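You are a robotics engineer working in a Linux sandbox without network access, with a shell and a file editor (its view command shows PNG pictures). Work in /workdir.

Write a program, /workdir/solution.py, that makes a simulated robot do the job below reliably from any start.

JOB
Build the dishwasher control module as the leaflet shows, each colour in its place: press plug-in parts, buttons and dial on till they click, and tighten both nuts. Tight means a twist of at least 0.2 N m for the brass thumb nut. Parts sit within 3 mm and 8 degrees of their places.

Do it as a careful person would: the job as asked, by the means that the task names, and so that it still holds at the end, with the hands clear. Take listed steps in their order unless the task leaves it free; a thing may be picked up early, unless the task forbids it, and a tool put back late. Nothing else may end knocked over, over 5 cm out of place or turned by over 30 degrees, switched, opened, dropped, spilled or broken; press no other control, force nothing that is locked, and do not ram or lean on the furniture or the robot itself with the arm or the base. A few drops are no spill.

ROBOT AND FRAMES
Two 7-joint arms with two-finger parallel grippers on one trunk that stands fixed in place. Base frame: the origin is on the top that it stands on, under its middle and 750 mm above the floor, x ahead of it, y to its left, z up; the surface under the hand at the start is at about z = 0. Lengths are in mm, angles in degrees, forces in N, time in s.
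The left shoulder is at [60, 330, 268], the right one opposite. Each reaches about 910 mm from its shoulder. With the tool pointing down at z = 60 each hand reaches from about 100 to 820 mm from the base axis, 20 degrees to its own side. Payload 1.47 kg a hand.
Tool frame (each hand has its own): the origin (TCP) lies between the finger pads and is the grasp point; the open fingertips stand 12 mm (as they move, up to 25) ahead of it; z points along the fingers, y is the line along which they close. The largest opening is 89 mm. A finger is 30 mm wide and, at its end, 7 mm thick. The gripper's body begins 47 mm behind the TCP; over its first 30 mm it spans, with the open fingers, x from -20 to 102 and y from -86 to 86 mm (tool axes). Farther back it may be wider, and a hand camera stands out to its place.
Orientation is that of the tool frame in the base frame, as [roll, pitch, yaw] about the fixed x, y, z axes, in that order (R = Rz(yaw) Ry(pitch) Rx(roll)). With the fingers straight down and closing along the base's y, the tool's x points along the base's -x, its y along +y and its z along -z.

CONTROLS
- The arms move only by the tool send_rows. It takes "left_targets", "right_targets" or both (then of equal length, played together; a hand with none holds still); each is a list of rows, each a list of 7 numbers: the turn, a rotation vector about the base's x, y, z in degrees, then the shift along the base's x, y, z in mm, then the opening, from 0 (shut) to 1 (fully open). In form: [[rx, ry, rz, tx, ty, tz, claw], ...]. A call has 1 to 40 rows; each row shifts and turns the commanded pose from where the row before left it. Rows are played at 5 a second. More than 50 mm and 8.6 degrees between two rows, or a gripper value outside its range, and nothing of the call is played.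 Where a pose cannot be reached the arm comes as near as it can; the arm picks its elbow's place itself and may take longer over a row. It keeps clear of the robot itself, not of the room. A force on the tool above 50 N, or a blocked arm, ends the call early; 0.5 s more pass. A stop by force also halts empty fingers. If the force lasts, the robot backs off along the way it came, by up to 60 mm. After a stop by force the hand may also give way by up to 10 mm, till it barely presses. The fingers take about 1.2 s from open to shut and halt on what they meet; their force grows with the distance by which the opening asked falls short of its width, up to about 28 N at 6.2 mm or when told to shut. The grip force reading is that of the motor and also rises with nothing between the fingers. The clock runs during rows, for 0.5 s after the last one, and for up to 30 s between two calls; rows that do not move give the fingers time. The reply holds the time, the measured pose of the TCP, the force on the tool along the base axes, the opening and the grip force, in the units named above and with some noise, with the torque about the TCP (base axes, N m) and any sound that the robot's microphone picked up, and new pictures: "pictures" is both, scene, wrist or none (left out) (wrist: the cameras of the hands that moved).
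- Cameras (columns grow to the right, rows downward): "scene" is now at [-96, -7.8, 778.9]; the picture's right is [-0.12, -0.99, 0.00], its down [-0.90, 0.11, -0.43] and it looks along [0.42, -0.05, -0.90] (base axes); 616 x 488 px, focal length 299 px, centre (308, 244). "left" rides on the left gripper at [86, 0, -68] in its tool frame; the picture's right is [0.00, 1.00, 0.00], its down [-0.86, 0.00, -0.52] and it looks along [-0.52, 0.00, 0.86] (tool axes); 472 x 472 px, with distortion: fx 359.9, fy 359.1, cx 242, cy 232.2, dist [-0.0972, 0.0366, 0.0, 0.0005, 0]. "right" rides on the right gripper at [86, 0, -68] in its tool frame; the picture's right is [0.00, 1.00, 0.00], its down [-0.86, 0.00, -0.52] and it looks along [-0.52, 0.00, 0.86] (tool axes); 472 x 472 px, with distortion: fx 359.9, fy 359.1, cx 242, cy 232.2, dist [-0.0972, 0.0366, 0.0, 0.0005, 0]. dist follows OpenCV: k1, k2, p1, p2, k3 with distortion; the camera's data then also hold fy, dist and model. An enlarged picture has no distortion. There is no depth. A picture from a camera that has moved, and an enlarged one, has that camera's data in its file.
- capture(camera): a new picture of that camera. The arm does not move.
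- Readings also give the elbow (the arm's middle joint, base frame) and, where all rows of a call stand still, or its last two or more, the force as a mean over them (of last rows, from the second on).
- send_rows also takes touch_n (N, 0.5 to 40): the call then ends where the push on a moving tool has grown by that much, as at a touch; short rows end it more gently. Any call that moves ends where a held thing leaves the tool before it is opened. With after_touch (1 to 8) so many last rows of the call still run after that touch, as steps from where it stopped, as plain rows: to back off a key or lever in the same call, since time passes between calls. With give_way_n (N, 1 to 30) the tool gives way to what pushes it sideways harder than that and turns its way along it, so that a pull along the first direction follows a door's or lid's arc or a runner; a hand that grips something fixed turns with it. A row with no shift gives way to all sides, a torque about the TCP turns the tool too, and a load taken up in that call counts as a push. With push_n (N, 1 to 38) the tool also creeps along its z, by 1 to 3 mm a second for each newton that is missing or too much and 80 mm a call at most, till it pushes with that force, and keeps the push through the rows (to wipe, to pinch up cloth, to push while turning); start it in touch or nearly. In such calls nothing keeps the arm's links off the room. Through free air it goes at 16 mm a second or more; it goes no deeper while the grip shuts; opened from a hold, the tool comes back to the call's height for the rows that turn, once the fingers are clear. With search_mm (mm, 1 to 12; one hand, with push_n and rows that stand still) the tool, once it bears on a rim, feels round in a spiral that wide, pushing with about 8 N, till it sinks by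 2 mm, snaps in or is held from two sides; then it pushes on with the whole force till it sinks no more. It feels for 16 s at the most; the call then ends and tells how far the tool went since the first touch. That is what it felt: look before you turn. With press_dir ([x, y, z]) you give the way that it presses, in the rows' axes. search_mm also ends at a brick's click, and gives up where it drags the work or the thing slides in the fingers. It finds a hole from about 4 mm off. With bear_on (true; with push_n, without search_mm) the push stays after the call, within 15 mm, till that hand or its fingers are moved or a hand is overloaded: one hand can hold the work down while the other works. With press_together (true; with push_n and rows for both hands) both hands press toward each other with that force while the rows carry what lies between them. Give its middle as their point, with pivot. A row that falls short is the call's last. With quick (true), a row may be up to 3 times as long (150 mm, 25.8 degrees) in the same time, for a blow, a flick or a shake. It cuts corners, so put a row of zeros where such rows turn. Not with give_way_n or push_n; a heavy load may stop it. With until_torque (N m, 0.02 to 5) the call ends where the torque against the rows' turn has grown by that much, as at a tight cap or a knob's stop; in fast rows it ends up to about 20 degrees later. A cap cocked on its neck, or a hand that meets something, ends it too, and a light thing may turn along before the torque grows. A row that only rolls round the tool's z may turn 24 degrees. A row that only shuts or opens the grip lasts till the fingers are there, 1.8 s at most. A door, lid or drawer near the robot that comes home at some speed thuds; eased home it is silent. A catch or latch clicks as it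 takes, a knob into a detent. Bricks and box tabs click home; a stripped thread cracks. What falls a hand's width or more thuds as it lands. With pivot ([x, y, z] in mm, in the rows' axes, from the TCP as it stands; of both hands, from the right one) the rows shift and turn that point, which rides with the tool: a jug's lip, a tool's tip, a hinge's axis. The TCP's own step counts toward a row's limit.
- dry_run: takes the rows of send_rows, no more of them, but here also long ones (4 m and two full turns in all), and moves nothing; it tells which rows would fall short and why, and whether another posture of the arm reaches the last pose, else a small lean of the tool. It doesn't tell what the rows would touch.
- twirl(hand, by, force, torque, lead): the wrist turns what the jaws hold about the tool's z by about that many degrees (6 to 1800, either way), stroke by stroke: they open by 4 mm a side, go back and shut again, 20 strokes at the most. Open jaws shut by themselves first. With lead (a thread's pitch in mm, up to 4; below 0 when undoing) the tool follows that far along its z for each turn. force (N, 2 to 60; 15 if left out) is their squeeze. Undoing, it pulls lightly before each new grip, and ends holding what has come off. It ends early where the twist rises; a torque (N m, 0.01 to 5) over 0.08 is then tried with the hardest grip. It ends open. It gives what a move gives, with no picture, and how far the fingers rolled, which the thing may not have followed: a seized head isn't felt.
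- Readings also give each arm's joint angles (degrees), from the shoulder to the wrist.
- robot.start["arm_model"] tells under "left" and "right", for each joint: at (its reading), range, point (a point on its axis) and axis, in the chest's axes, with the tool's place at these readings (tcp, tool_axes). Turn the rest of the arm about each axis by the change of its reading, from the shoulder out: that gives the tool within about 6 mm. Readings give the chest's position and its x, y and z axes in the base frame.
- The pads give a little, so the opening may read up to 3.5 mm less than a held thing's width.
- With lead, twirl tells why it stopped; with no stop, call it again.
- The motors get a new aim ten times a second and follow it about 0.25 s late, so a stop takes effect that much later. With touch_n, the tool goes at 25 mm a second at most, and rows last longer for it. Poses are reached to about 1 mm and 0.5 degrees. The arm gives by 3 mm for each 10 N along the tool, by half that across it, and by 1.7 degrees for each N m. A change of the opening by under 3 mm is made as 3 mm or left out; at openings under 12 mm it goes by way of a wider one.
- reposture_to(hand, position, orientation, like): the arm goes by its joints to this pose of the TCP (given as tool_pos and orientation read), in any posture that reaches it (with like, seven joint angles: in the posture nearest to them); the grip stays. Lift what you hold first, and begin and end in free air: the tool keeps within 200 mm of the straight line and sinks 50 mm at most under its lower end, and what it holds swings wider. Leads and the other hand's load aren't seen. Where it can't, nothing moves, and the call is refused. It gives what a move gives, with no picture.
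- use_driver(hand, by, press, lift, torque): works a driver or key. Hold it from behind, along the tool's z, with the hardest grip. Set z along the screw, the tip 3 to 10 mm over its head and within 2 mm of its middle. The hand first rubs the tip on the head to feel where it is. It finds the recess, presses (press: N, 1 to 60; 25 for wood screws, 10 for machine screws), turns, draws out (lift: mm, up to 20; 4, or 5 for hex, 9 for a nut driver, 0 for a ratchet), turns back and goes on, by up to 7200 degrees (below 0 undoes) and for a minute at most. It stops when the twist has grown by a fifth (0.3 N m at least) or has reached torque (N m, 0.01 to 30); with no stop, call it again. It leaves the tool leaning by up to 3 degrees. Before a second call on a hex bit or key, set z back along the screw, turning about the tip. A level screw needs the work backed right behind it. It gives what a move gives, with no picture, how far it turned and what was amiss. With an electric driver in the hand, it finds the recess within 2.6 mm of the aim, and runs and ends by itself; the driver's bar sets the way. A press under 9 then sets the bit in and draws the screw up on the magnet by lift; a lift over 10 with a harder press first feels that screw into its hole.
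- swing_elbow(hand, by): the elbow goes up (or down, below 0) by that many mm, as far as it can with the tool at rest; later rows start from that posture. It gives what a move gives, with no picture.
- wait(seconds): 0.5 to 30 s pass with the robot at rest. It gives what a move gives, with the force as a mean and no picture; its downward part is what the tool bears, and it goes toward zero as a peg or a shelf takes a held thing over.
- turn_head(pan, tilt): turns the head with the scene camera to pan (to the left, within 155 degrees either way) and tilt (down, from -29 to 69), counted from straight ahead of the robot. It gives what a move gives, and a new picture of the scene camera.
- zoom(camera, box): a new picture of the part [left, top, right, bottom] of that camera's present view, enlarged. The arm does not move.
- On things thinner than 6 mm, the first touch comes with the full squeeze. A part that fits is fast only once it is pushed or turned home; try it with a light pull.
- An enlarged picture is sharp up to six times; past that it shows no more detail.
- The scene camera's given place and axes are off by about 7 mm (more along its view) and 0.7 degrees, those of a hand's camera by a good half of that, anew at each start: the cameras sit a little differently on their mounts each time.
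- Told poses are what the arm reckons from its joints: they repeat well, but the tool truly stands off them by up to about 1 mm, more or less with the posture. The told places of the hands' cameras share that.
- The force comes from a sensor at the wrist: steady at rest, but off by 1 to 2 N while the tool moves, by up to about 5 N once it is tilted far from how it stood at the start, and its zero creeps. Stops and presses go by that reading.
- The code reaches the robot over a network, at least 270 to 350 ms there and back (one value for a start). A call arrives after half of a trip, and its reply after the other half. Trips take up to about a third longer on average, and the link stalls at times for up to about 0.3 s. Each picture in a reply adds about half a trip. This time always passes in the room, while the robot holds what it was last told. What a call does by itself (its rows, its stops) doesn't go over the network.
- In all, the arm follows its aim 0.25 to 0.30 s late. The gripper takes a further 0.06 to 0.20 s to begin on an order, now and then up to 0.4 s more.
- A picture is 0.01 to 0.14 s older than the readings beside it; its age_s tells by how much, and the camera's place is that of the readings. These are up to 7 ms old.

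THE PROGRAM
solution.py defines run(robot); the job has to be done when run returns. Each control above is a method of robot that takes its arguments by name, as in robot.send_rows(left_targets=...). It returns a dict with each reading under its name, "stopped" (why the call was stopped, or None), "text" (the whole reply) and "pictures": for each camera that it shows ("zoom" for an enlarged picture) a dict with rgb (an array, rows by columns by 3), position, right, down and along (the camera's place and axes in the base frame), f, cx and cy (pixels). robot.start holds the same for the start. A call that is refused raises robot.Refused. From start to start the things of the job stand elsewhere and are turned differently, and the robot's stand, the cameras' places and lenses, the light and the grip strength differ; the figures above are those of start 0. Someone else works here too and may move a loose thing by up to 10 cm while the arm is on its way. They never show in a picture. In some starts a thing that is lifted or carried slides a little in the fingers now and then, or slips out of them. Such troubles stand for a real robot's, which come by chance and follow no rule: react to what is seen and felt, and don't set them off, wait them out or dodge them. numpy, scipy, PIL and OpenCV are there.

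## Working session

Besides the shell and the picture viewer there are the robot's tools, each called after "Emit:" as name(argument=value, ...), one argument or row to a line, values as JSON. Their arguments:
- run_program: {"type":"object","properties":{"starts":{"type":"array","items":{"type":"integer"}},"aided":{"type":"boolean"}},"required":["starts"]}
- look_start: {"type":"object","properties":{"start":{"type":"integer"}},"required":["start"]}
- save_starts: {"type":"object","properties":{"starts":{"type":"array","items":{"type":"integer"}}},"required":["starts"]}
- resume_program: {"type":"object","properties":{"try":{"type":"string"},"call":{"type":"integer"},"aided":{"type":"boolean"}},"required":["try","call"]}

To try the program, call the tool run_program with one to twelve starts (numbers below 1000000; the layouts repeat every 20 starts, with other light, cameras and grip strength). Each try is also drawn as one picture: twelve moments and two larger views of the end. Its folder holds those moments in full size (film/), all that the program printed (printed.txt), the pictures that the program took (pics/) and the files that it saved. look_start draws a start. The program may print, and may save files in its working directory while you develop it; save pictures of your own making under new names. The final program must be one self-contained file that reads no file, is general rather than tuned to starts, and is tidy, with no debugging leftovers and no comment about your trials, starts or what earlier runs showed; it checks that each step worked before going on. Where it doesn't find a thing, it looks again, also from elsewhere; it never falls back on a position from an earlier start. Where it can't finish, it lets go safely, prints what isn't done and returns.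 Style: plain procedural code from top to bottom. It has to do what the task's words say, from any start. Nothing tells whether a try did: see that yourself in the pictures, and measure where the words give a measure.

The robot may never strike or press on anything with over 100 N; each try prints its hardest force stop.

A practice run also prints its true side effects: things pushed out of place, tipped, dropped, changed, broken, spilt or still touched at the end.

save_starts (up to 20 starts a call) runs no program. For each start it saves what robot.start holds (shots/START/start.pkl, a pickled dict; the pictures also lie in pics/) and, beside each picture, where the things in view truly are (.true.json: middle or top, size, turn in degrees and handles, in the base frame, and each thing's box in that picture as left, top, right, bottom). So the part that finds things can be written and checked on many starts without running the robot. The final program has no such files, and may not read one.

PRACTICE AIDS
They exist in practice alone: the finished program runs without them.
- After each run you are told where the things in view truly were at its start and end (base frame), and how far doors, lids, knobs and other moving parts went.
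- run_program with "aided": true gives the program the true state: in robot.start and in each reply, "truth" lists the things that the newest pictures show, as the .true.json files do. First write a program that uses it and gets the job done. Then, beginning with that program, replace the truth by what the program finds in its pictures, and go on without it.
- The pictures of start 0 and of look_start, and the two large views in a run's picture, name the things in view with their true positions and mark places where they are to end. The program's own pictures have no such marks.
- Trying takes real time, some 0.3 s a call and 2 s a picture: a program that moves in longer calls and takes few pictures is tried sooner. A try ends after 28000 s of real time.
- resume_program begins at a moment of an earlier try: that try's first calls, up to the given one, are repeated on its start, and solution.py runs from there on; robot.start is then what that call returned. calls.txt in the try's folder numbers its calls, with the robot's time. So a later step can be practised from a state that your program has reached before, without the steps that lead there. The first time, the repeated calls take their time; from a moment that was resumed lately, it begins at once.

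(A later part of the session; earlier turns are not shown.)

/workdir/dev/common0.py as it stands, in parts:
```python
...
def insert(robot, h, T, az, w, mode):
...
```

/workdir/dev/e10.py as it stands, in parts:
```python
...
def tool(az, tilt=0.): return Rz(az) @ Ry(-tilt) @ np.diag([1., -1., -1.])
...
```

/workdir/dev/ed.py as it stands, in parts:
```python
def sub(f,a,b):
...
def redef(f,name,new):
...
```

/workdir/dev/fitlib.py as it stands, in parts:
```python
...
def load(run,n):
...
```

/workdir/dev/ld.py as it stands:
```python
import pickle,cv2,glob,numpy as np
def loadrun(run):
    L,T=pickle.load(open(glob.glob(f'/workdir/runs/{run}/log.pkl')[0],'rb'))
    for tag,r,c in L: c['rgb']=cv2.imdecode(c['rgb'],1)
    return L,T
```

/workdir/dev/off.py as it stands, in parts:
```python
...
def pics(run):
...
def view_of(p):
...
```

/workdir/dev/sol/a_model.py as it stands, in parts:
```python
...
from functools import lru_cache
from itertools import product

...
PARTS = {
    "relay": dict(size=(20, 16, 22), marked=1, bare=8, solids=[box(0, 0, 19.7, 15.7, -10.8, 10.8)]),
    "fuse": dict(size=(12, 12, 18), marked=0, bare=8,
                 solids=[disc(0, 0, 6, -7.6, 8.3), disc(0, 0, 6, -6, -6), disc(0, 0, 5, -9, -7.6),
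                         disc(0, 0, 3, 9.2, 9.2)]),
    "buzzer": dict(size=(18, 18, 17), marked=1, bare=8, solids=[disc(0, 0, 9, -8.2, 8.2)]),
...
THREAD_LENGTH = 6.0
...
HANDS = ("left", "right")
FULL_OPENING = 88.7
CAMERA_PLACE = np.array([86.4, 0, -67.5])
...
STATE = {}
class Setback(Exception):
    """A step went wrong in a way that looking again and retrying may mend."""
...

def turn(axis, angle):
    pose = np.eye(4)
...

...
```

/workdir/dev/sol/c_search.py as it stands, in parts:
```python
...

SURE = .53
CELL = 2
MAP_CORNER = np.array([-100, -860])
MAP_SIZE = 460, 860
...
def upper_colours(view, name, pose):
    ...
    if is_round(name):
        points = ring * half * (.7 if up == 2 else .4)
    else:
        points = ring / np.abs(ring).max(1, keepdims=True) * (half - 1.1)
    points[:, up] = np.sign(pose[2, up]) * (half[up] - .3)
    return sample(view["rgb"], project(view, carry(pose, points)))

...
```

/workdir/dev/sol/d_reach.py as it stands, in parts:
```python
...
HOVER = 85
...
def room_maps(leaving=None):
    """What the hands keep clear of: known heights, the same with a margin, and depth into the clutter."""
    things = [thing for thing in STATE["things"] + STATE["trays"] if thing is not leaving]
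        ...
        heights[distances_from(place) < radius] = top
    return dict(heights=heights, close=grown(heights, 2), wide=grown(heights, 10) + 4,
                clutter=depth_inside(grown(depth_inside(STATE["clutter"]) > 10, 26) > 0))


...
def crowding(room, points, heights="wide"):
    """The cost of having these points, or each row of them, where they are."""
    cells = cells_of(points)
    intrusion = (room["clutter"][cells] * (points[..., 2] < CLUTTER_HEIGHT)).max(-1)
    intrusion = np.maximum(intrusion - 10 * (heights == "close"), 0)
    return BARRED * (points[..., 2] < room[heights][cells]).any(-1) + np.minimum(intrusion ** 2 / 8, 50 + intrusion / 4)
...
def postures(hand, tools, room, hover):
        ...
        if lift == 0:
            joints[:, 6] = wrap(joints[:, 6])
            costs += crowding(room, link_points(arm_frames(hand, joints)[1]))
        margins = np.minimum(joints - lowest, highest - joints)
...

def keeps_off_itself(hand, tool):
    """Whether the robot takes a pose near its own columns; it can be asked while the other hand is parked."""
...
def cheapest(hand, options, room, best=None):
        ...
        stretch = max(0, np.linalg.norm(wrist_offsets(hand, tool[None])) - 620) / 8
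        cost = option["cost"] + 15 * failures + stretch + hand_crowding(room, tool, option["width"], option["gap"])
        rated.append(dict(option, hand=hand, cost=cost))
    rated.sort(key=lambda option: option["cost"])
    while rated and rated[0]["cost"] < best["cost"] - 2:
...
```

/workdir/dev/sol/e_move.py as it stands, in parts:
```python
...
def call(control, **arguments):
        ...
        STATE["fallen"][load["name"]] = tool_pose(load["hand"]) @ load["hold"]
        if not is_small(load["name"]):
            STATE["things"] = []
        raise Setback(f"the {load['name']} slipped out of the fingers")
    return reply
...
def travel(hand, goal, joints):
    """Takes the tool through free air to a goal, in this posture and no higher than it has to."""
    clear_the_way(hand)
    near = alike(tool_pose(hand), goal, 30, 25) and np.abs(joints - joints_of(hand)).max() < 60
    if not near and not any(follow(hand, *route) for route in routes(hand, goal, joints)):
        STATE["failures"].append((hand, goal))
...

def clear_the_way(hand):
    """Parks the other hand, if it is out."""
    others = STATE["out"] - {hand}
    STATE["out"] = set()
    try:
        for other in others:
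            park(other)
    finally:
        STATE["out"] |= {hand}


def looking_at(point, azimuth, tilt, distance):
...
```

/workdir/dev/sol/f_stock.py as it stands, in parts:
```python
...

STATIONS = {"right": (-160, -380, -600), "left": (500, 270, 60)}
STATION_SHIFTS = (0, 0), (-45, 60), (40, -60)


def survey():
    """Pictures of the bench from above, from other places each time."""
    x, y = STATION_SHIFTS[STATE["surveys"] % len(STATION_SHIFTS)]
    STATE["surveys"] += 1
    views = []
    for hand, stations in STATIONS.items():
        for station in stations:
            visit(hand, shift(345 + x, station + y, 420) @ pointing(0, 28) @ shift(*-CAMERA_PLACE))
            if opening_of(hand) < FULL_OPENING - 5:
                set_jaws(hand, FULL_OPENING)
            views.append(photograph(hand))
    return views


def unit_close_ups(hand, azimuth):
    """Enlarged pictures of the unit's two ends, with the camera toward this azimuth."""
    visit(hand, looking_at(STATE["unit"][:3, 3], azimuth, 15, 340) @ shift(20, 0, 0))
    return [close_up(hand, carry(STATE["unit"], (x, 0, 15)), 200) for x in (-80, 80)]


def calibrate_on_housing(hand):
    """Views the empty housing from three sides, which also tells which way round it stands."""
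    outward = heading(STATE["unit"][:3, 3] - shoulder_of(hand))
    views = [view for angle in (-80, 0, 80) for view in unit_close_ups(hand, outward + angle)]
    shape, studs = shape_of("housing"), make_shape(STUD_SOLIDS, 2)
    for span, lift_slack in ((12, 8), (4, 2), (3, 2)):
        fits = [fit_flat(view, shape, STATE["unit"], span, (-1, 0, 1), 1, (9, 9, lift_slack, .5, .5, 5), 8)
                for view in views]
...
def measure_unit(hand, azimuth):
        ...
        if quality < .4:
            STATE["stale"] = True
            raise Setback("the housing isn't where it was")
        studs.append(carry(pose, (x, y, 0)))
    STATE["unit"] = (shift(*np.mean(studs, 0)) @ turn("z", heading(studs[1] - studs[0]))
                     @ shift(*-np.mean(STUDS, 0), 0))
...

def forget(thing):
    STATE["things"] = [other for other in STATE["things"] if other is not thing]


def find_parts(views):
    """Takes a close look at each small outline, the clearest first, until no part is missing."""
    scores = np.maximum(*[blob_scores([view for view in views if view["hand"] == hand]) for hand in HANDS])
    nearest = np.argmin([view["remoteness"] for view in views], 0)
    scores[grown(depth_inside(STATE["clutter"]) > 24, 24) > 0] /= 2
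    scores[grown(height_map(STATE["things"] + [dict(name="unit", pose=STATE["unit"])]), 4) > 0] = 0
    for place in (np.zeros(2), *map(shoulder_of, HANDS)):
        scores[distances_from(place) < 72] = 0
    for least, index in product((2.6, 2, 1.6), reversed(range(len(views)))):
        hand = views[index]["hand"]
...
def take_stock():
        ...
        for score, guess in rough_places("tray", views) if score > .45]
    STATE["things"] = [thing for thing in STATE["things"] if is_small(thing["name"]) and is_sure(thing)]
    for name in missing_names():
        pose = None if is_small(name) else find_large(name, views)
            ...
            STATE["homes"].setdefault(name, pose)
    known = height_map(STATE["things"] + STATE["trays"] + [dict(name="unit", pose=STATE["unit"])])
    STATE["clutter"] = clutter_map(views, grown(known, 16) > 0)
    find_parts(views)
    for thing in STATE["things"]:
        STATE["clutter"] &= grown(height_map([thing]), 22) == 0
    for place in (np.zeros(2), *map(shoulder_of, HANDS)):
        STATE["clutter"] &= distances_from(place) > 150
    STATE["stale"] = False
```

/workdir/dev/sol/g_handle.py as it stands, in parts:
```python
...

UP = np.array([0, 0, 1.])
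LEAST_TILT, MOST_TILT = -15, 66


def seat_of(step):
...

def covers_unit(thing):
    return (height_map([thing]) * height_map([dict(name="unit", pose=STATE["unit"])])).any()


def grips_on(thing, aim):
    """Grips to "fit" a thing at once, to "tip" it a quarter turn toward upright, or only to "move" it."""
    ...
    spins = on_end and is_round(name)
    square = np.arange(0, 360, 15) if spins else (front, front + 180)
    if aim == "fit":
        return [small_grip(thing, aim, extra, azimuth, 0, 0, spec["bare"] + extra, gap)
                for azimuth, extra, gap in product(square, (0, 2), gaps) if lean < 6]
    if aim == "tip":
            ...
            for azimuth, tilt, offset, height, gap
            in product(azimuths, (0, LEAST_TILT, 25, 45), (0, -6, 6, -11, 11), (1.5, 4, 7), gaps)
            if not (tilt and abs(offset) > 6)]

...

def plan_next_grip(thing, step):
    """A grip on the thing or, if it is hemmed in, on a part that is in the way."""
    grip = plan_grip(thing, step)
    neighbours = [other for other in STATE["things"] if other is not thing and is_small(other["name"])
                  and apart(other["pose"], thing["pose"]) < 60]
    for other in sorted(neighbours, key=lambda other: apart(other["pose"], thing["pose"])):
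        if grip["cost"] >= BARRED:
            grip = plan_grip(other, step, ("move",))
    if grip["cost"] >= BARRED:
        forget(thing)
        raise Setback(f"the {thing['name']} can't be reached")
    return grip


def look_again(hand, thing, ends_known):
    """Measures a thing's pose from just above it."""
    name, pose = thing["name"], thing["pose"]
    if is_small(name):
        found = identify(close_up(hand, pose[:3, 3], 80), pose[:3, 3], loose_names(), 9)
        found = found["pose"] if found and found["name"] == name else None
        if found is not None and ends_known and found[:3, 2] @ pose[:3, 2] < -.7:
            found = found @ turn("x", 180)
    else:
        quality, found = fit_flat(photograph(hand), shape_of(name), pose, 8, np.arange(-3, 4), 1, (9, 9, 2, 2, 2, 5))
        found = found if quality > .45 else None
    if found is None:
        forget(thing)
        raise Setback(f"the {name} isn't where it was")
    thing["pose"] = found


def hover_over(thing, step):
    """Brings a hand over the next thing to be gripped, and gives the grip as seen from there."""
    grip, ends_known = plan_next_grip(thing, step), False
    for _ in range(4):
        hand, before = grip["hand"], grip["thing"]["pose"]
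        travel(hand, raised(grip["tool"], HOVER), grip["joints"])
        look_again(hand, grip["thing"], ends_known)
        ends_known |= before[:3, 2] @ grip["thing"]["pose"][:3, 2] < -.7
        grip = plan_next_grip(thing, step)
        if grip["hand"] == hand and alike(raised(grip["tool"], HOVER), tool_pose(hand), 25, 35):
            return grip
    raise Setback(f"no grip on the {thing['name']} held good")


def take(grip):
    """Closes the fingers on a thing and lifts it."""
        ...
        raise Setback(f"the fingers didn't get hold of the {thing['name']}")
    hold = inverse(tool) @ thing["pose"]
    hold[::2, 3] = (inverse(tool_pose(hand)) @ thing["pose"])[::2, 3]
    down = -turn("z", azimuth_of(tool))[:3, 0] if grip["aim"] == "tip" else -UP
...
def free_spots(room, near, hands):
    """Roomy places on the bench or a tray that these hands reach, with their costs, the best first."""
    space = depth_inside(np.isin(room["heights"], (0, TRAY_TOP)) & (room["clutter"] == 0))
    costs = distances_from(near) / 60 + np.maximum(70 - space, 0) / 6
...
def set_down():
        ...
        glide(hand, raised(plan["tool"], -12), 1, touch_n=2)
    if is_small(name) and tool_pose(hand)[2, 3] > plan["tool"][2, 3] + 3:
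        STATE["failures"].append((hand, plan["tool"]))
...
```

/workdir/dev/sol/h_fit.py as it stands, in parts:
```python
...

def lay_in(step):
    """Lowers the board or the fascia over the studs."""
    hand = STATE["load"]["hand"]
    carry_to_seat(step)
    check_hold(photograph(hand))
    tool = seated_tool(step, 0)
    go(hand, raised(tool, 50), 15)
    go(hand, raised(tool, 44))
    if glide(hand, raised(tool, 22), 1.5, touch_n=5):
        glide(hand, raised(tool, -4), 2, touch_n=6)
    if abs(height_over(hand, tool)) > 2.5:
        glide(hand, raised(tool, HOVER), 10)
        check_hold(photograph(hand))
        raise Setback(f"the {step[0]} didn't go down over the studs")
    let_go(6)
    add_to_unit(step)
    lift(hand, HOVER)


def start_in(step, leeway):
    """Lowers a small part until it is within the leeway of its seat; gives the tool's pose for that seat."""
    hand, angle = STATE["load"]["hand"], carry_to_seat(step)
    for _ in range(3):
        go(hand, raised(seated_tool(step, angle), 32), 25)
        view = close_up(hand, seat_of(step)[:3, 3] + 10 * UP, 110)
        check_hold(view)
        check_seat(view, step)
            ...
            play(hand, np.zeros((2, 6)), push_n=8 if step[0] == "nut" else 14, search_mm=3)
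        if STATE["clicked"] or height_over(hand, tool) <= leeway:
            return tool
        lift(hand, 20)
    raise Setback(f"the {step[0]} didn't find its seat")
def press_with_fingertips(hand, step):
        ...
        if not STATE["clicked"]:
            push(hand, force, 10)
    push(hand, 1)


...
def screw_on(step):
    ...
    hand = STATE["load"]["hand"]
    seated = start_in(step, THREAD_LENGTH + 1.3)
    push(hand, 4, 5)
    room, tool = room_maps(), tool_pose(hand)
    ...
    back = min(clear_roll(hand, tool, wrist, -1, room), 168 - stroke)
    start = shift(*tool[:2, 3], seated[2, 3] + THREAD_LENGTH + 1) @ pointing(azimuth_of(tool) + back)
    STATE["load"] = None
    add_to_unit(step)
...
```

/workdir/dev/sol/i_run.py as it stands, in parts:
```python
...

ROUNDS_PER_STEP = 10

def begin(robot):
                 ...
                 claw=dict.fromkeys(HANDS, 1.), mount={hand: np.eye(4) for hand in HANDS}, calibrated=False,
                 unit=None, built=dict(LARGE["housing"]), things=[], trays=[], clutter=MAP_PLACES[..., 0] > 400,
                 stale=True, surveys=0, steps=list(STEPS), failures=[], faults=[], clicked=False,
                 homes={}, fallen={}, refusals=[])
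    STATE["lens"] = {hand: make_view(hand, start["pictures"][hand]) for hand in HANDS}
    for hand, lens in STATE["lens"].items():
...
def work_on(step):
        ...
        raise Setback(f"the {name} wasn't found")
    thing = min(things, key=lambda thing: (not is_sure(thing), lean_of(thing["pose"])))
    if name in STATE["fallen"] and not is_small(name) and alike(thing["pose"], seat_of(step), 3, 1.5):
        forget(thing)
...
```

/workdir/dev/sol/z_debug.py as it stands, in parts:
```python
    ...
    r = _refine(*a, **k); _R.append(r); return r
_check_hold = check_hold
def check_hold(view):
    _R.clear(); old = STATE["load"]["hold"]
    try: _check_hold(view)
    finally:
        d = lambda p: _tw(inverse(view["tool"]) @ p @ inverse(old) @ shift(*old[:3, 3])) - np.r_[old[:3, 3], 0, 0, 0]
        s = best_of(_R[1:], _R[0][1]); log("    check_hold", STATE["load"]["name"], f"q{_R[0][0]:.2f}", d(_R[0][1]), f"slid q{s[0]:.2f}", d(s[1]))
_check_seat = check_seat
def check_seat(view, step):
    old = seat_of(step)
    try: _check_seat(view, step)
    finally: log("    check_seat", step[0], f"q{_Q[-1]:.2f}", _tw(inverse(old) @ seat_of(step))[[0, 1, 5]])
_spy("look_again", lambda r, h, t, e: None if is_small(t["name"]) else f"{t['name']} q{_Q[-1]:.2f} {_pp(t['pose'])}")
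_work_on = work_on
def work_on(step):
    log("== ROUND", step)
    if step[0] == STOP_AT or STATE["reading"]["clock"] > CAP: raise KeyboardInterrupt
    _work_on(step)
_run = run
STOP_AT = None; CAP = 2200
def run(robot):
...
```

```bash
cd /workdir && cat > dev/t33.py <<'E'
exec(open('/workdir/dev/off.py').read())
import collections
R=[]
for s in map(int,sys.argv[1:]):
    P=pics(f'017_start{s}'); last=None
    for n,p in P.items():
        ld=p[4]['load']
        if not ld or not is_small(ld['name']): continue
        key=ld['origin'][:3,3].round(2).tolist()
        if key==last: continue
        last=key
        v=view_of(p); tool=v['tool']; ax=tool[:3,:3]; sh=shape_of(ld['name']); ex=tool@ld['hold']
        out=[]
        for dz in range(-4,11,1):
            q,po=refine(v,sh,nudged(ex,np.r_[0,0,dz,0,0,0],ax),(1,.3,.01,0,0,0),ax)
            d=(inverse(tool)@po-ld['hold'])[:3,3]; out.append((q,dz,d[0]))
        q0=out[4]; b=max(out)
        R.append((s,n,ld['name'],q0[0],q0[2],b[0],b[1],b[2]))
pickle.dump(R,open(f'/tmp/t33_{sys.argv[1]}.pkl','wb'))
E
export OMP_NUM_THREADS=1; python3 dev/t33.py 0 4 7 11 13 & python3 dev/t33.py 14 16 17 18 19; wait; python3 - <<'E'
import pickle,collections,numpy as np
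R=pickle.load(open('/tmp/t33_0.pkl','rb'))+pickle.load(open('/tmp/t33_14.pkl','rb'))
by=collections.defaultdict(list)
for r in R: by[r[2].split()[-1]].append(r)
for k,v in by.items():
    a=np.array([r[3:] for r in v]); print(k,len(v),'q0 %.2f min %.2f dx0 %.2f sd %.2f'%(a[:,0].mean(),a[:,0].min(),a[:,1].mean(),a[:,1].std()),'dz',np.round(np.percentile(a[:,3],[0,25,50,75,100])),'gain max %.2f'%(a[:,2]-a[:,0]).max())
for r in R:
    if r[5]-r[3]>.06 or abs(r[4])>1.4: print(r[:3],np.round(r[3:],2))
E
```

```text
relay 31 q0 0.64 min 0.51 dx0 -0.38 sd 0.57 dz [-3. -1. -1.  0.  2.] gain max 0.10
fuse 20 q0 0.64 min 0.44 dx0 -0.56 sd 0.49 dz [-3. -1.  0.  0.  1.] gain max 0.09
buzzer 16 q0 0.55 min 0.41 dx0 -0.72 sd 0.55 dz [0. 1. 2. 2. 3.] gain max 0.16
display 10 q0 0.75 min 0.53 dx0 -0.09 sd 0.54 dz [-1.  0.  0.  0.  0.] gain max 0.02
plug 29 q0 0.65 min 0.46 dx0 -0.40 sd 0.46 dz [-4. -1. -1.  0.  1.] gain max 0.16
nut 18 q0 0.74 min 0.67 dx0 -0.54 sd 0.48 dz [-2. -1. -1.  0.  0.] gain max 0.05
cap 32 q0 0.70 min 0.59 dx0 -0.45 sd 0.38 dz [-1.  0.  1.  1.  2.] gain max 0.03
dial 8 q0 0.71 min 0.67 dx0 -0.36 sd 0.44 dz [-2. -1. -1. -1.  0.] gain max 0.07
(0, 296, 'buzzer') [ 0.65  0.32  0.74  2.   -1.52]
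(4, 188, 'fuse') [ 0.69 -1.46  0.69  0.   -1.46]
(7, 445, 'blue plug') [ 0.68 -1.48  0.7  -1.   -0.56]
(11, 271, 'buzzer') [ 0.64  0.21  0.75  3.   -2.61]
(11, 788, 'dial') [ 0.69 -0.53  0.76 -2.    1.11]
(13, 379, 'buzzer') [ 0.58 -1.55  0.64  1.   -2.13]
(14, 295, 'relay') [ 0.57 -1.65  0.59 -1.   -0.79]
(14, 367, 'fuse') [ 0.44 -1.25  0.53 -3.    0.67]
(14, 470, 'white plug') [ 0.46 -1.23  0.61 -2.    0.49]
(14, 822, 'green cap') [ 0.71 -1.52  0.71  0.   -1.52]
(16, 192, 'relay') [ 0.58 -0.31  0.65 -3.    1.99]
(16, 234, 'relay') [ 0.55 -0.77  0.63 -2.    0.99]
(16, 402, 'white plug') [ 0.58 -0.56  0.65 -3.    1.99]
(16, 419, 'white plug') [ 0.55 -0.91  0.68 -3.    1.69]
(17, 303, 'relay') [0.64 1.7  0.71 2.   0.47]
(17, 340, 'relay') [ 0.62 -0.28  0.72 -2.    1.  ]
(17, 495, 'buzzer') [ 0.47 -0.81  0.63  3.   -2.66]
(17, 513, 'buzzer') [ 0.49 -0.93  0.61  2.   -2.27]
(17, 531, 'buzzer') [ 0.49 -1.14  0.59  2.   -2.4 ]
(17, 549, 'buzzer') [ 0.59 -1.53  0.64  1.   -2.3 ]
(17, 594, 'white plug') [ 0.55 -1.03  0.61 -4.    1.78]
(18, 467, 'buzzer') [ 0.56 -0.72  0.62  3.   -2.85]
(19, 722, 'buzzer') [ 0.58 -0.16  0.69  2.   -1.87]
(19, 740, 'buzzer') [ 0.56 -0.2   0.67  2.   -2.04]
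(19, 758, 'buzzer') [ 0.59 -0.97  0.69  2.   -2.75]
```

```bash
cd /workdir && cp -r dev/sol dev/sol_017 && cat dev/ed.py && cat dev/mock.py
```

```text
def sub(f,a,b):
    import glob
    f=glob.glob('/workdir/dev/sol/'+f+'_*')[0]
    s=open(f).read(); assert s.count(a)==1,(f,s.count(a),a); open(f,'w').write(s.replace(a,b))
def redef(f,name,new):
    import glob,re
    f=glob.glob('/workdir/dev/sol/'+f+'_*')[0]
    s=open(f).read(); m=re.search(r'^def '+name+r'\(.*?(?=\n\n\n|\n?\Z)',s,re.S|re.M); assert m,name
    open(f,'w').write(s[:m.start()]+new.strip('\n')+s[m.end():])
# planner-only mock: real survey pictures for the clutter, true poses for the things, ideal kinematics
import sys,glob,time,pickle,json; sys.path.insert(0,'/workdir/dev')
for f in sorted(glob.glob('/workdir/dev/sol/[a-y]_*.py')): exec(compile(open(f).read(),f,'exec'))
from ld import loadrun
np.set_printoptions(precision=0,suppress=True,linewidth=200)
def nm(n):
    for k in ('relay','fuse','buzzer','display','nut','dial'):
        if k in n: return k
    if 'plug' in n: return n.split()[0]+' plug'
    if 'cap' in n: return n.split()[0]+' cap'
class Robot:
    class Refused(Exception): pass
    def __init__(s,start): s.start=start; s.r=dict(start); s.n=Counter()
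    def put(s,h,T,q):
        q,short=solve_arm(h,T[None],np.array([q],float)); T=arm_frames(h,q)[0][0]
        s.r=dict(s.r); s.r[h+'_tool_pos']=T[:3,3]; s.r[h+'_orientation']=Rotation.from_matrix(T[:3,:3]).as_euler('xyz',degrees=True); s.r[h+'_joint angles']=q[0]; s.r['stopped']=None; return s.r
    def reposture_to(s,hand,position,orientation,like):
        s.n['repost']+=1; s.n[f'z{int(position[2]//50*50)}']+=1; return s.put(hand,shift(*position)@turn('xyz',orientation),like)
    def dry_run(s,**k): return dict(text="")
    def send_rows(s,left_targets=None,right_targets=None,**k):
        h='left' if left_targets else 'right'; T=tool_pose(h); s.n['rows']+=1
        for row in left_targets or right_targets: T=nudged(T,np.r_[row[3:6],row[:3]],np.eye(3))
        s.r[h+'_opening']=max(row[6]*88.7,W[0])
        return s.put(h,T,joints_of(h))
W=[0]
_take=take
def take(g):
    W[0]=g['width']; _take(g); print('  ',g['thing']['name'],g['hand'],g['aim'],f"c{g['cost']:.0f} gap{g['gap']}",g['tool'][:3,3],f"az{azimuth_of(g['tool']):.0f} t{tilt_of(g['tool']):.0f}",joints_of(g['hand'])) if g['aim']!='fit' or g['cost']>8 or not is_small(g['thing']['name']) else 0
_psd=plan_setting_down
def plan_setting_down(l):
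    g=_psd(l); print('      down',f"c{g['cost']:.0f}",g['tool'][:3,3],f"az{azimuth_of(g['tool']):.0f} t{tilt_of(g['tool']):.0f}",g['joints']); return g
def look_again(*a): pass
def measure_unit(hand,az): visit(hand, looking_at(STATE["unit"][:3, 3], az, 15, 340) @ shift(20, 0, 0))
def take_stock(): raise KeyboardInterrupt
def fit(step):
    h=STATE['load']['hand']; a=carry_to_seat(step); go(h,seated_tool(step,a))
    if step[0]=='nut':
        w=joints_of(h)[6]*STATE["arms"][h]["axis"][0][2]; print('   nut',h,tool_pose(h)[:3,3],[clear_roll(h,tool_pose(h),w,k,room_maps()) for k in (1,-1)],joints_of(h))
    let_go(3); add_to_unit(step); lift(h,HOVER)
lay_in=screw_on=press_in=fit
for s in map(int,sys.argv[1:]):
    t0=time.time(); print('start',s)
    R=Robot(pickle.load(open(f'/workdir/shots/{s}/start.pkl','rb'))); begin(R)
    L,T=loadrun(f'012_start{s}'); D=pickle.load(open(f'/workdir/dev/cache/{s}.pkl','rb')); STATE['mount']=pickle.load(open('/workdir/dev/mounts.pkl','rb'))[s]
    keep=STATE['reading']; vs=[]
    for tag,r,c in L:
        if tag=='survey': STATE['reading']=r; vs.append(make_view(min(HANDS,key=lambda h:np.linalg.norm(np.array(r[h+'_tool_pos'])-c['position'])),c))
    STATE['reading']=keep
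    STATE["homes"]={n:D[n] for n in("board","fascia")}; STATE.update(unit=D['housing'],trays=[dict(name='tray',pose=p) for p in D['trays']],things=[dict(name=n,pose=D[n]) for n in('board','fascia')],stale=False)
    STATE['clutter']=clutter_map(vs,grown(height_map(STATE['things']+STATE['trays']+[dict(name='unit',pose=STATE['unit'])]),16)>0)
    for t in T:
        if 'centre' in t and nm(t['name']) and max(t.get('size',[99]))<50:
            n=nm(t['name']); P=shift(*t['centre'])@turn('z',t['yaw'])
            if t['tilt']>45: P=P@turn('x',90)
            else: P=P@turn('x',t['tilt'])
            STATE['things'].append(dict(name=n,pose=settled(n,P) if t['tilt']<5 or t['tilt']>85 else P))
    for thing in STATE["things"]: STATE["clutter"] &= grown(height_map([thing]), 22) == 0
    for place in (np.zeros(2), *map(shoulder_of, HANDS)): STATE["clutter"] &= distances_from(place) > 150
    if missing_names(): print('missing',missing_names())
    k=0
    while STATE['steps'] and k<45:
        k+=1
        if STATE['steps'][0][0] in missing_names() and all(t['name']!=STATE['steps'][0][0] for t in STATE['things']): add_to_unit(STATE['steps'][0]); continue
        attempt(work_on,STATE['steps'][0])
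    print(dict(R.n),len(STATE['steps']),round(time.time()-t0))
```

```bash
cd /workdir && cat > dev/e30.py <<'E'
import sys; sys.path.insert(0,'dev')
from ed import *
redef('b','refine','''
def refine(view, shape, pose, slack, axes=np.eye(3), reaches=(1.6, 1.2, .8, .8), other_views=()):
    """Fits a nearly right pose, free by the slack in six directions; gives its quality and the pose."""
    views, slack, total = [view, *other_views], np.array(slack, float) + 1e-4, np.zeros(6)
    for reach in reaches:
        pairs = [match_edges(view, shape, pose, reach) for view in views]
        if not all(pairs):
            return 0, pose
        for _ in range(2):
            equations = [edge_equations(view, pose, pair) for view, pair in zip(views, pairs)]
            miss, points, slope = map(np.concatenate, zip(*equations))
            columns = motion_columns(points, slope, pose[:3, 3], axes)
            step = np.linalg.solve(columns.T @ columns + np.diag(slack ** -2), columns.T @ miss - total / slack ** 2)
            pose, total = nudged(pose, step, axes), total + step
    return np.mean([fit_quality(match_edges(view, shape, pose, reaches[-1])) for view in views]), pose
''')
sub('c','SURE = .53\n','SURE = .53\nCLUTTER_LEVELS = 0, 45, 90\n')
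redef('c','clutter_map','''
def clutter_maps(views, known):
    """For each level, where no view sees through to bare bench: other things, and what lies beyond."""
    clear, shown = np.zeros((len(CLUTTER_LEVELS), *MAP_SIZE), bool), np.zeros(MAP_SIZE, bool)
    for view in views:
        slope = np.sqrt((view["slope_u"] ** 2 + view["slope_v"] ** 2).sum(2))
        values, seen = onto_map(view, slope / (1.5 + view["faint"]), 0)
        edges = cv2.dilate((values > 1).astype(np.uint8), round_kernel(5)) > 0
        _, patches = cv2.connectedComponents((seen & (known | ~edges)).astype(np.uint8), connectivity=4)
        bare, eye = np.isin(patches, patches[known & seen]) & (patches > 0), eye_of(view)[:3, 3]
        clear |= [bare[cells_of(eye[:2] + (MAP_PLACES - eye[:2]) * eye[2] / (eye[2] - z))] for z in CLUTTER_LEVELS]
        shown |= seen
    near_robot = MAP_PLACES[..., 0] < 300
    _, patches, sizes, _ = cv2.connectedComponentsWithStats((~clear[0] & (shown | ~near_robot)).astype(np.uint8))
    large = sizes[:, 2:4].max(1) * CELL > 80
    return large[patches] & (patches > 0) & ~np.logical_or.accumulate(clear)
''')
sub('c','''        points = ring * half * (.7 if up == 2 else .4)
''','''        points = ring * half * (.7 if up == 2 else (.58, .58, .7))
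''')
sub('c','''    points[:, up] = np.sign(pose[2, up]) * (half[up] - .3)
''','''    points[:, up] = np.sign(pose[2, up]) * (half[up] - (1 if is_round(name) and up < 2 else .3))
''')
s=open('dev/sol/c_search.py').read().rstrip('\n')
s+='''


def colour_patches(views, name, z):
    """A map of how far the views show a part's colour round each place on this level."""
    shares = np.zeros(MAP_SIZE, np.float32)
    for view in views:
        values, seen = onto_map(view, has_colour(name, view["rgb"]).astype(np.float32), z)
        shares = np.maximum(shares, values * seen)
    return cv2.GaussianBlur(shares, (0, 0), 4 / CELL)


def fits_in_any_attitude(view, name, place):
    """Fits of a small part near this place, however it lies and at a height still unknown, the best first."""
    shape, guesses, fits = shape_of(name), [], []
    for rest in rest_poses(name, place):
        for angle in range(0, 1 if is_round(name) and abs(rest[2, 2]) > .7 else 180, 15):
            guesses += leanings(shift(*place) @ turn("z", angle) @ shift(*-rest[:3, 3]) @ rest, (0, 14, 28, 42))
    for start in likely_placings(view, shape, guesses, 10.5, 1.5, np.eye(3)[:2])[:30]:
        pose = refine(view, shape, start, (9, 9, 1, 20, 20, 20), reaches=(2.5, 2, 1.2, .8))[1]
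        quality = all_round_quality(view, shape, pose)
        if quality > .33 and has_colour(name, upper_colours(view, name, pose)).mean() > .55:
            fits.append((quality, pose))
    return sorted(fits, key=lambda fit: -fit[0])[:8]


def fit_from_two_sides(view, other, name, pose):
    """Finds how far along the one view's line of sight the other view shows a part, and fits it to both."""
    guesses = [at_height(view, pose, pose[2, 3] + z) for z in range(-20, 31, 2)]
    return best_of([refine(other, shape_of(name), start, np.full(6, 20), reaches=(2.5, 2, 1.2, .8), other_views=[view])
                    for start in likely_placings(other, shape_of(name), guesses, 1.5, 1.5, np.eye(3)[:2])[:2]], pose)
'''
open('dev/sol/c_search.py','w').write(s)

# ---- reach
sub('d','''    return dict(heights=heights, close=grown(heights, 2), wide=grown(heights, 10) + 4,
                clutter=depth_inside(grown(depth_inside(STATE["clutter"]) > 10, 26) > 0))
''','''    return dict(heights=heights, close=grown(heights, 2), wide=grown(heights, 10) + 4)
''')
sub('d','''"""What the hands keep clear of: known heights, the same with a margin, and depth into the clutter."""''','''"""The heights of what the hands keep clear of: as they are, and with a close and a wide margin."""''')
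sub('d','''    cells = cells_of(points)
    intrusion = (room["clutter"][cells] * (points[..., 2] < CLUTTER_HEIGHT)).max(-1)
''','''    cells, levels = cells_of(points), np.searchsorted(CLUTTER_LEVELS[1:], points[..., 2] - 8)
    intrusion = (STATE["clutter"][(levels, *cells)] * (points[..., 2] < CLUTTER_HEIGHT)).max(-1)
''')
sub('d','''            joints[:, 6] = wrap(joints[:, 6])
''','''            over = np.abs(wrap(joints[:, 2])) > 120
            joints[over, :3] = joints[over, :3] * (1, -1, 1) + (180, 0, 180)
            joints = wrap(joints)
            costs += np.maximum(np.abs(joints[:, 4]) - 100, 0) / 2
''')
redef('d','keeps_off_itself','''
def column_cost(hand, tool):
    """The cost of having a hand near the robot's columns, where the arms move badly or not at all."""
    places = carry(tool, [(0, 0, -100), CAMERA_PLACE])[:, :2]
    own, other = [np.linalg.norm(places - shoulder_of(side)[:2], axis=1)
                  for side in sorted(HANDS, key=lambda side: side != hand)]
    return (max(0, 230 - own[0]) + max(0, 205 - other[0]) + max(0, 150 - other[1])) / 3


def keeps_off_itself(hand, tool):
    """Whether the robot takes a pose near its own columns; it can be asked while the other hand is parked."""
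    if any(who == hand and alike(tool, pose, 8, 6) for who, pose in STATE["refusals"]):
        return False
    if STATE["out"] - {hand} or min(np.hypot(*(tool[:3, 3] - shoulder_of(side))[:2]) for side in HANDS) > 240:
        return True
    for pose in (tool, raised(tool, HOVER)):
        row = [*turn_between(tool_pose(hand), pose), *(pose - tool_pose(hand))[:3, 3], STATE["claw"][hand]]
        if "no clear posture" in call("dry_run", **{hand + "_targets": [list(map(float, row))]})["text"]:
            STATE["refusals"].append((hand, tool))
            return False
    return True
''')
sub('d','''        cost = option["cost"] + 15 * failures + stretch + hand_crowding(room, tool, option["width"], option["gap"])
        rated.append(dict(option, hand=hand, cost=cost))
''','''        tightness = column_cost(hand, tool) + hand_crowding(room, tool, option["width"], option["gap"])
        rated.append(dict(option, hand=hand, cost=option["cost"] + 15 * failures + stretch + tightness))
''')
sub('a','from itertools import product','from itertools import islice, product')

# ---- move
sub('e','''        if not is_small(load["name"]):
            STATE["things"] = []
''','''        STATE["stale"] = True
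        if not is_small(load["name"]):
            STATE["things"] = []
''')
sub('e','''    clear_the_way(hand)
    near =''','''    clear_the_way(hand)
    STATE["out"] |= {hand}
    near =''')
sub('e','for route in routes(hand, goal, joints)):','for route in islice(routes(hand, goal, joints), 5)):')
redef('e','clear_the_way','''
def clear_the_way(hand):
    """Parks the other hand, if it is out."""
    own, others = STATE["out"] & {hand}, STATE["out"] - {hand}
    STATE["out"] = set()
    try:
        for other in others:
            park(other)
    finally:
        STATE["out"] |= own
''')

# ---- stock
sub('f','''STATION_SHIFTS =''','''STATION_ROWS = (345, 420, 28), (455, 435, 36)
STATION_SHIFTS =''')
redef('f','survey','''
def survey():
    """Pictures of the bench from above, from other places each time."""
    dx, dy = STATION_SHIFTS[STATE["surveys"] % len(STATION_SHIFTS)]
    STATE["surveys"] += 1
    views = []
    for hand, stations in STATIONS.items():
        for way, (x, z, tilt) in zip((1, -1), reversed(STATION_ROWS)):
            for y in stations[::way]:
                visit(hand, shift(x + dx, y + dy, z) @ pointing(0, tilt) @ shift(*-CAMERA_PLACE))
                if opening_of(hand) < FULL_OPENING - 5:
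                    set_jaws(hand, FULL_OPENING)
                views.append(photograph(hand))
    return views
''')
sub('f','''STATIONS = {"right": (-160, -380, -600), "left": (500, 270, 60)}''','''STATIONS = {"right": (-600, -380, -160), "left": (60, 270, 500)}''')
redef('f','unit_close_ups','''
def unit_close_ups(hand, azimuth):
    """Enlarged pictures of the unit's two ends, with the camera as near to this azimuth as suits the arm."""
    clear_the_way(hand)
    options = [dict(tool=looking_at(STATE["unit"][:3, 3], azimuth + angle, tilt, 340) @ shift(20, 0, 0),
                    width=FULL_OPENING, gap=0, cost=(abs(angle) + abs(tilt - 15)) / 2)
               for angle, tilt in product(range(-60, 61, 15), (15, 28))]
    plan = cheapest(hand, options, room_maps())
    if plan["cost"] >= BARRED:
        raise Setback("the housing can't be viewed")
    travel(hand, plan["tool"], plan["joints"])
    return [close_up(hand, carry(STATE["unit"], (x, 0, 15)), 200) for x in (-80, 80)]
''')
redef('f','missing_names','''
def needed_and_known():
    """How many things of each name are still to be fitted, and of how many the places are known for sure."""
    return (Counter(step[0] for step in STATE["steps"]),
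            Counter(thing["name"] for thing in STATE["things"] if is_sure(thing)))


def missing_names():
    needed, known = needed_and_known()
    return list(needed - known)
''')
redef('f','find_parts','''
def find_on_unit(name):
    """Looks from two sides for a part that may have fallen onto the unit."""
    drop, heights = STATE["fallen"][name][:3, 3], height_map([dict(name="unit", pose=STATE["unit"])])
    hand = min(HANDS, key=lambda hand: abs(np.linalg.norm(STATE["unit"][:3, 3] - shoulder_of(hand)) - 520))
    outward, z = heading(STATE["unit"][:3, 3] - shoulder_of(hand)), np.median(heights[heights > 0]) + 12
    shares = colour_patches(unit_close_ups(hand, outward - 50), name, z) * (heights > 0)
    places = [np.r_[MAP_PLACES[i, j], z] for i, j in peaks_of(shares, 8, .35)]
    sightings = []
    for place in sorted(places, key=lambda place: np.linalg.norm((place - drop)[:2]))[:12]:
        view = close_up(hand, place, 80)
        sightings.append((view, fits_in_any_attitude(view, name, place)))
    unit_close_ups(hand, outward + 50)
    found = []
    for view, fits in sightings:
        other = close_up(hand, fits[0][1][:3, 3], 80) if fits else None
        found += [fit_from_two_sides(view, other, name, pose) for _, pose in fits]
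    quality, pose = best_of([(quality, pose) for quality, pose in found
                             if pose[2, 3] - extent(name, pose, UP) / 2 > heights[cells_of(pose[:3, 3])] - 10], None)
    if quality > .42:
        STATE["things"].append(dict(name=name, pose=pose, quality=quality))


def find_parts(views, clutter):
    """Takes a close look at each small outline, the clearest first, until no part is missing."""
    scores = np.maximum(*[blob_scores([view for view in views if view["hand"] == hand]) for hand in HANDS])
    nearest = np.argmin([view["remoteness"] for view in views], 0)
    scores[grown(depth_inside(clutter) > 24, 24) > 0] /= 2
    scores[grown(height_map(STATE["things"] + [dict(name="unit", pose=STATE["unit"])]), 4) > 0] = 0
    scores[grown(height_map([thing for thing in STATE["things"] if is_small(thing["name"])]), 10) > 0] = 0
    for place in (np.zeros(2), *map(shoulder_of, HANDS)):
        scores[distances_from(place) < 72] = 0
    for least, index in product((2.6, 2, 1.6), reversed(range(len(views)))):
        hand = views[index]["hand"]
        while any(map(is_small, missing_names())) and scores[nearest == index].max(initial=0) > least:
            place = MAP_PLACES.reshape(-1, 2)[(scores * (nearest == index)).argmax()]
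            visit(hand, views[index]["tool"])
            thing = identify(close_up(hand, np.r_[place, 14], 80), place, loose_names(), 8)
            scores[distances_from(place) < (5 if thing else 12)] = 0
            if thing:
                note(thing)
                scores[grown(height_map([thing]), 10 if is_sure(thing) else 0) > 0] = 0
''')
sub('f','''    STATE["things"] = [thing for thing in STATE["things"] if is_small(thing["name"]) and is_sure(thing)]
''','''    needed, known = needed_and_known()
    STATE["things"] = [thing for thing in STATE["things"] if is_small(thing["name"]) and is_sure(thing)
                       and known[thing["name"]] <= needed[thing["name"]] and not covers_unit(thing)]
''')
sub('f','''    known = height_map(STATE["things"] + STATE["trays"] + [dict(name="unit", pose=STATE["unit"])])
    STATE["clutter"] = clutter_map(views, grown(known, 16) > 0)
    find_parts(views)
    for thing in STATE["things"]:
        STATE["clutter"] &= grown(height_map([thing]), 22) == 0
    for place in (np.zeros(2), *map(shoulder_of, HANDS)):
        STATE["clutter"] &= distances_from(place) > 150
    STATE["stale"] = False
''','''    covered = height_map(STATE["things"] + STATE["trays"] + [dict(name="unit", pose=STATE["unit"])])
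    clutter = clutter_maps(views, grown(covered, 16) > 0)
    note_clutter(clutter)
    for name in set(filter(is_small, missing_names())) & set(STATE["fallen"]):
        find_on_unit(name)
    find_parts(views, clutter[0])
    note_clutter(clutter)
    STATE["stale"] = False
''')
sub('f','''def take_stock():''','''def note_clutter(clutter):
    """Keeps, for each level, how deep each place lies in the clutter or its margin; known things don't count."""
    clutter = clutter & (grown(height_map(list(filter(is_sure, STATE["things"]))), 22) == 0)
    for place in (np.zeros(2), *map(shoulder_of, HANDS)):
        clutter &= distances_from(place) > 150
    STATE["clutter"] = np.array([depth_inside(grown(depth_inside(level) > 10, 26) > 0) for level in clutter])


def take_stock():''')
sub('f','''def forget(thing):
    STATE["things"] = [other for other in STATE["things"] if other is not thing]
''','''def forget(thing):
    STATE["things"] = [other for other in STATE["things"] if other is not thing]


def lose_track_of(thing):
    """Forgets a thing, and calls for a new survey unless it was a doubtful one."""
    forget(thing)
    STATE["stale"] |= is_sure(thing)


def covers_unit(thing):
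    return (height_map([thing]) * height_map([dict(name="unit", pose=STATE["unit"])])).any()
''')
sub('a','''def turn(axis, angle):''','''UP = np.array([0, 0, 1.])


def turn(axis, angle):''')

# ---- handle
sub('g','UP = np.array([0, 0, 1.])\n','')
sub('g','''def covers_unit(thing):
    return (height_map([thing]) * height_map([dict(name="unit", pose=STATE["unit"])])).any()


''','')
sub('g','''    square = np.arange(0, 360, 15) if spins else (front, front + 180)
''','''    square = np.arange(0, 360, 15) if spins else (front, front + 180)
    if aim != "move" and covers_unit(thing):
        return []
''')
sub('g','''(0, -6, 6, -11, 11), (1.5, 4, 7), gaps)
            if not (tilt and abs(offset) > 6)]''','''(0, -6, 6, -11, 11), (1.5, 4, 7, 9, 13), gaps)
            if not (tilt and abs(offset) > 6) and height < extent(name, pose, UP) - 2.9]''')
redef('g','plan_next_grip','''
def plan_next_grip(thing, step):
    """A grip on the thing or, if it is hemmed in, on a part that is in the way."""
    grip = plan_grip(thing, step)
    if grip["cost"] < BARRED and STATE["out"] - {grip["hand"]} and (is_sure(thing) or grip["cost"] < DOUBTFUL_COST):
        clear_the_way(grip["hand"])
        grip = plan_grip(thing, step)
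    neighbours = [other for other in STATE["things"] if other is not thing and is_small(other["name"])
                  and is_sure(other) and apart(other["pose"], thing["pose"]) < 60]
    for other in sorted(neighbours, key=lambda other: apart(other["pose"], thing["pose"])):
        if grip["cost"] >= BARRED and is_sure(thing):
            grip = plan_grip(other, step, ("move",))
    if grip["cost"] >= (BARRED if is_sure(thing) or covers_unit(thing) else DOUBTFUL_COST):
        lose_track_of(thing)
        raise Setback(f"the {thing['name']} can't be reached")
    return grip
''')
sub('g','LEAST_TILT, MOST_TILT = -15, 66\n','LEAST_TILT, MOST_TILT = -15, 66\nDOUBTFUL_COST = 55\n')
redef('g','look_again','''
def look_again(hand, thing, ends_known):
    """Measures a thing's pose from just above it."""
    name, pose = thing["name"], thing["pose"]
    if not is_small(name):
        quality, found = fit_flat(photograph(hand), shape_of(name), pose, 8, np.arange(-3, 4), 1, (9, 9, 2, 2, 2, 5))
        found = found if quality > .45 else None
    elif covers_unit(thing):
        quality, found = fit_flat(close_up(hand, pose[:3, 3], 80), shape_of(name), pose, 3, slack=(2, 2, .5, 5, 5, 5))
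        found = found if quality > .2 else None
    else:
        found = identify(close_up(hand, pose[:3, 3], 80), pose[:3, 3], loose_names(), 9)
        found = found["pose"] if found and found["name"] == name else None
        if found is not None and ends_known and found[:3, 2] @ pose[:3, 2] < -.7:
            found = found @ turn("x", 180)
    if found is None:
        lose_track_of(thing)
        raise Setback(f"the {name} isn't where it was")
    thing["pose"] = found
''')
redef('g','hover_over','''
def hover_over(thing, step):
    """Brings a hand over the next thing to be gripped, and gives the grip as seen from there."""
    grip, ends_known = plan_next_grip(thing, step), False
    for _ in range(3):
        hand, before = grip["hand"], grip["thing"]["pose"]
        travel(hand, raised(grip["tool"], HOVER), grip["joints"])
        look_again(hand, grip["thing"], ends_known)
        ends_known |= before[:3, 2] @ grip["thing"]["pose"][:3, 2] < -.7
        grip = plan_next_grip(thing, step)
        if grip["hand"] == hand and alike(raised(grip["tool"], HOVER), tool_pose(hand), 25, 35):
            return grip
    travel(grip["hand"], raised(grip["tool"], HOVER), grip["joints"])
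    return grip
''')
sub('g','''    forget(thing)
    if not arrived or abs(opening_of(hand) - width) > 3:
        STATE["failures"].append((hand, tool))
''','''    least = min(spec_of(thing["name"])["size"]) if grip["aim"] == "move" else width
    if not arrived or not min(least, width) - 3 < opening_of(hand) < width + 3:
        lose_track_of(thing)
        STATE["failures"].append((hand, tool))
''')
sub('g','''    hold = inverse(tool) @ thing["pose"]
''','''    forget(thing)
    hold = inverse(tool) @ thing["pose"]
''')
sub('g','''(room["clutter"] == 0)''','''(STATE["clutter"][0] == 0)''')
sub('g','''plan["tool"][2, 3] + 3:''','''plan["tool"][2, 3] + 8:''')
s=open('dev/sol/g_handle.py').read().rstrip('\n')
s+='''


def lower_and_let_go():
    """Leaves the load on whatever is under it."""
    hand = STATE["load"]["hand"]
    glide(hand, raised(tool_pose(hand), -tool_pose(hand)[2, 3]), 5, touch_n=3)
    let_go(5)
    lift(hand, HOVER)
'''
open('dev/sol/g_handle.py','w').write(s)

# ---- fit
redef('h','check_hold','''
def check_hold(view):
    """Measures how the load sits in the fingers: it may have slid down, and a large one may have swung."""
    load, tool = STATE["load"], view["tool"]
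    shape, expected, axes = shape_of(load["name"]), tool @ load["hold"], tool[:3, :3]
    if is_small(load["name"]):
        fits = [refine(view, shape, expected, (1, .3, .2, 0, 0, 0), axes)]
        fits += [refine(view, shape, raised(expected, -slide), (.05, .3, 1, 0, 0, 0), axes) for slide in (3, 5, 7, 9)]
    else:
        fits = [refine(view, shape, expected, (1, .3, .2, 1, 1, 1), axes)]
        guesses = [nudged(expected, np.r_[0, 0, 0, 0, swing, 0], axes) for swing in range(-20, 21, 4)]
        fits += [refine(view, shape, start, (2, .3, 2, 1, 8, 1), axes)
                 for start in likely_placings(view, shape, guesses, 9, 1, axes.T[::2])[:5]]
    quality, pose = best_of([(fits[0][0] + .03, fits[0][1]), *fits[1:]], expected)
    if quality > .35:
        load["hold"] = inverse(tool) @ pose
    if not alike(tool @ load["hold"], expected, 20, 15):
        raise Setback(f"the {load['name']} has swung in the fingers")
''')
redef('h','lay_in','''
def lay_in(step):
    """Lowers the board or the fascia over the studs, going on where it only brushes them."""
    hand = STATE["load"]["hand"]
    carry_to_seat(step)
    check_hold(photograph(hand))
    go(hand, raised(seated_tool(step, 0), 52), 15)
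    go(hand, raised(seated_tool(step, 0), 46))
    for _ in range(5):
        glide(hand, raised(seated_tool(step, 0), -4), 1.5, touch_n=5)
        check_hold(photograph(hand))
        if abs(height_over(hand, seated_tool(step, 0))) < 2.5:
            let_go(6)
            add_to_unit(step)
            lift(hand, HOVER)
            return
    glide(hand, raised(seated_tool(step, 0), HOVER), 10)
    raise Setback(f"the {step[0]} didn't go down over the studs")
''')
sub('h','''            push(hand, force, 10)
    push(hand, 1)
''','''            push(hand, force, 10)
''')
sub('h','''"""Lowers a small part until it is within the leeway of its seat; gives the tool's pose for that seat."""''','''"""Lowers a small part until it is within the leeway of its seat."""''')
sub('h','''<= leeway:
            return tool
''','''<= leeway:
            return
''')
sub('h','''    seated = start_in(step, THREAD_LENGTH + 1.3)
''','''    start_in(step, THREAD_LENGTH + 1.3)
''')
sub('h','''    start = shift(*tool[:2, 3], seated[2, 3] + THREAD_LENGTH + 1) @ pointing(azimuth_of(tool) + back)
''','''    tips = step[3] + THREAD_LENGTH + PARTS["nut"]["bare"] + 1
    start = shift(*tool[:2, 3], tips + tip_length(opening_of(hand))) @ pointing(azimuth_of(tool) + back)
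''')

# ---- run
sub('i','ROUNDS_PER_STEP = 10','ROUNDS_PER_STEP = 16')
sub('i','''things=[], trays=[], clutter=MAP_PLACES[..., 0] > 400,
''','''things=[], trays=[],
''')
sub('i','''    STATE["lens"] =''','''    note_clutter(np.array([MAP_PLACES[..., 0] > 400] * len(CLUTTER_LEVELS)))
    STATE["lens"] =''')
sub('i','''    thing = min(things, key=lambda thing: (not is_sure(thing), lean_of(thing["pose"])))
''','''    strays = [thing for thing in STATE["things"] if is_small(thing["name"]) and covers_unit(thing)]
    thing = min(strays or things, key=lambda thing: (not is_sure(thing), lean_of(thing["pose"])))
''')
sub('i','''    for _ in range(3):
        if STATE["load"]:
            attempt(set_down)
''','''    for action in (set_down, set_down, lower_and_let_go):
        if STATE["load"]:
            attempt(action)
''')
E
python3 dev/e30.py && grep -n "clutter" dev/sol/[a-i]*.py | cut -c1-150
```

```text
dev/sol/c_search.py:192:def clutter_maps(views, known):
dev/sol/d_reach.py:88:    intrusion = (STATE["clutter"][(levels, *cells)] * (points[..., 2] < CLUTTER_HEIGHT)).max(-1)
dev/sol/f_stock.py:134:def find_parts(views, clutter):
dev/sol/f_stock.py:138:    scores[grown(depth_inside(clutter) > 24, 24) > 0] /= 2
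dev/sol/f_stock.py:155:def note_clutter(clutter):
dev/sol/f_stock.py:156:    """Keeps, for each level, how deep each place lies in the clutter or its margin; known things don't count."""
dev/sol/f_stock.py:157:    clutter = clutter & (grown(height_map(list(filter(is_sure, STATE["things"]))), 22) == 0)
dev/sol/f_stock.py:159:        clutter &= distances_from(place) > 150
dev/sol/f_stock.py:160:    STATE["clutter"] = np.array([depth_inside(grown(depth_inside(level) > 10, 26) > 0) for level in clutter])
dev/sol/f_stock.py:189:    clutter = clutter_maps(views, grown(covered, 16) > 0)
dev/sol/f_stock.py:190:    note_clutter(clutter)
dev/sol/f_stock.py:193:    find_parts(views, clutter[0])
dev/sol/f_stock.py:194:    note_clutter(clutter)
dev/sol/g_handle.py:201:    space = depth_inside(np.isin(room["heights"], (0, TRAY_TOP)) & (STATE["clutter"][0] == 0))
dev/sol/i_run.py:18:    note_clutter(np.array([MAP_PLACES[..., 0] > 400] * len(CLUTTER_LEVELS)))
```

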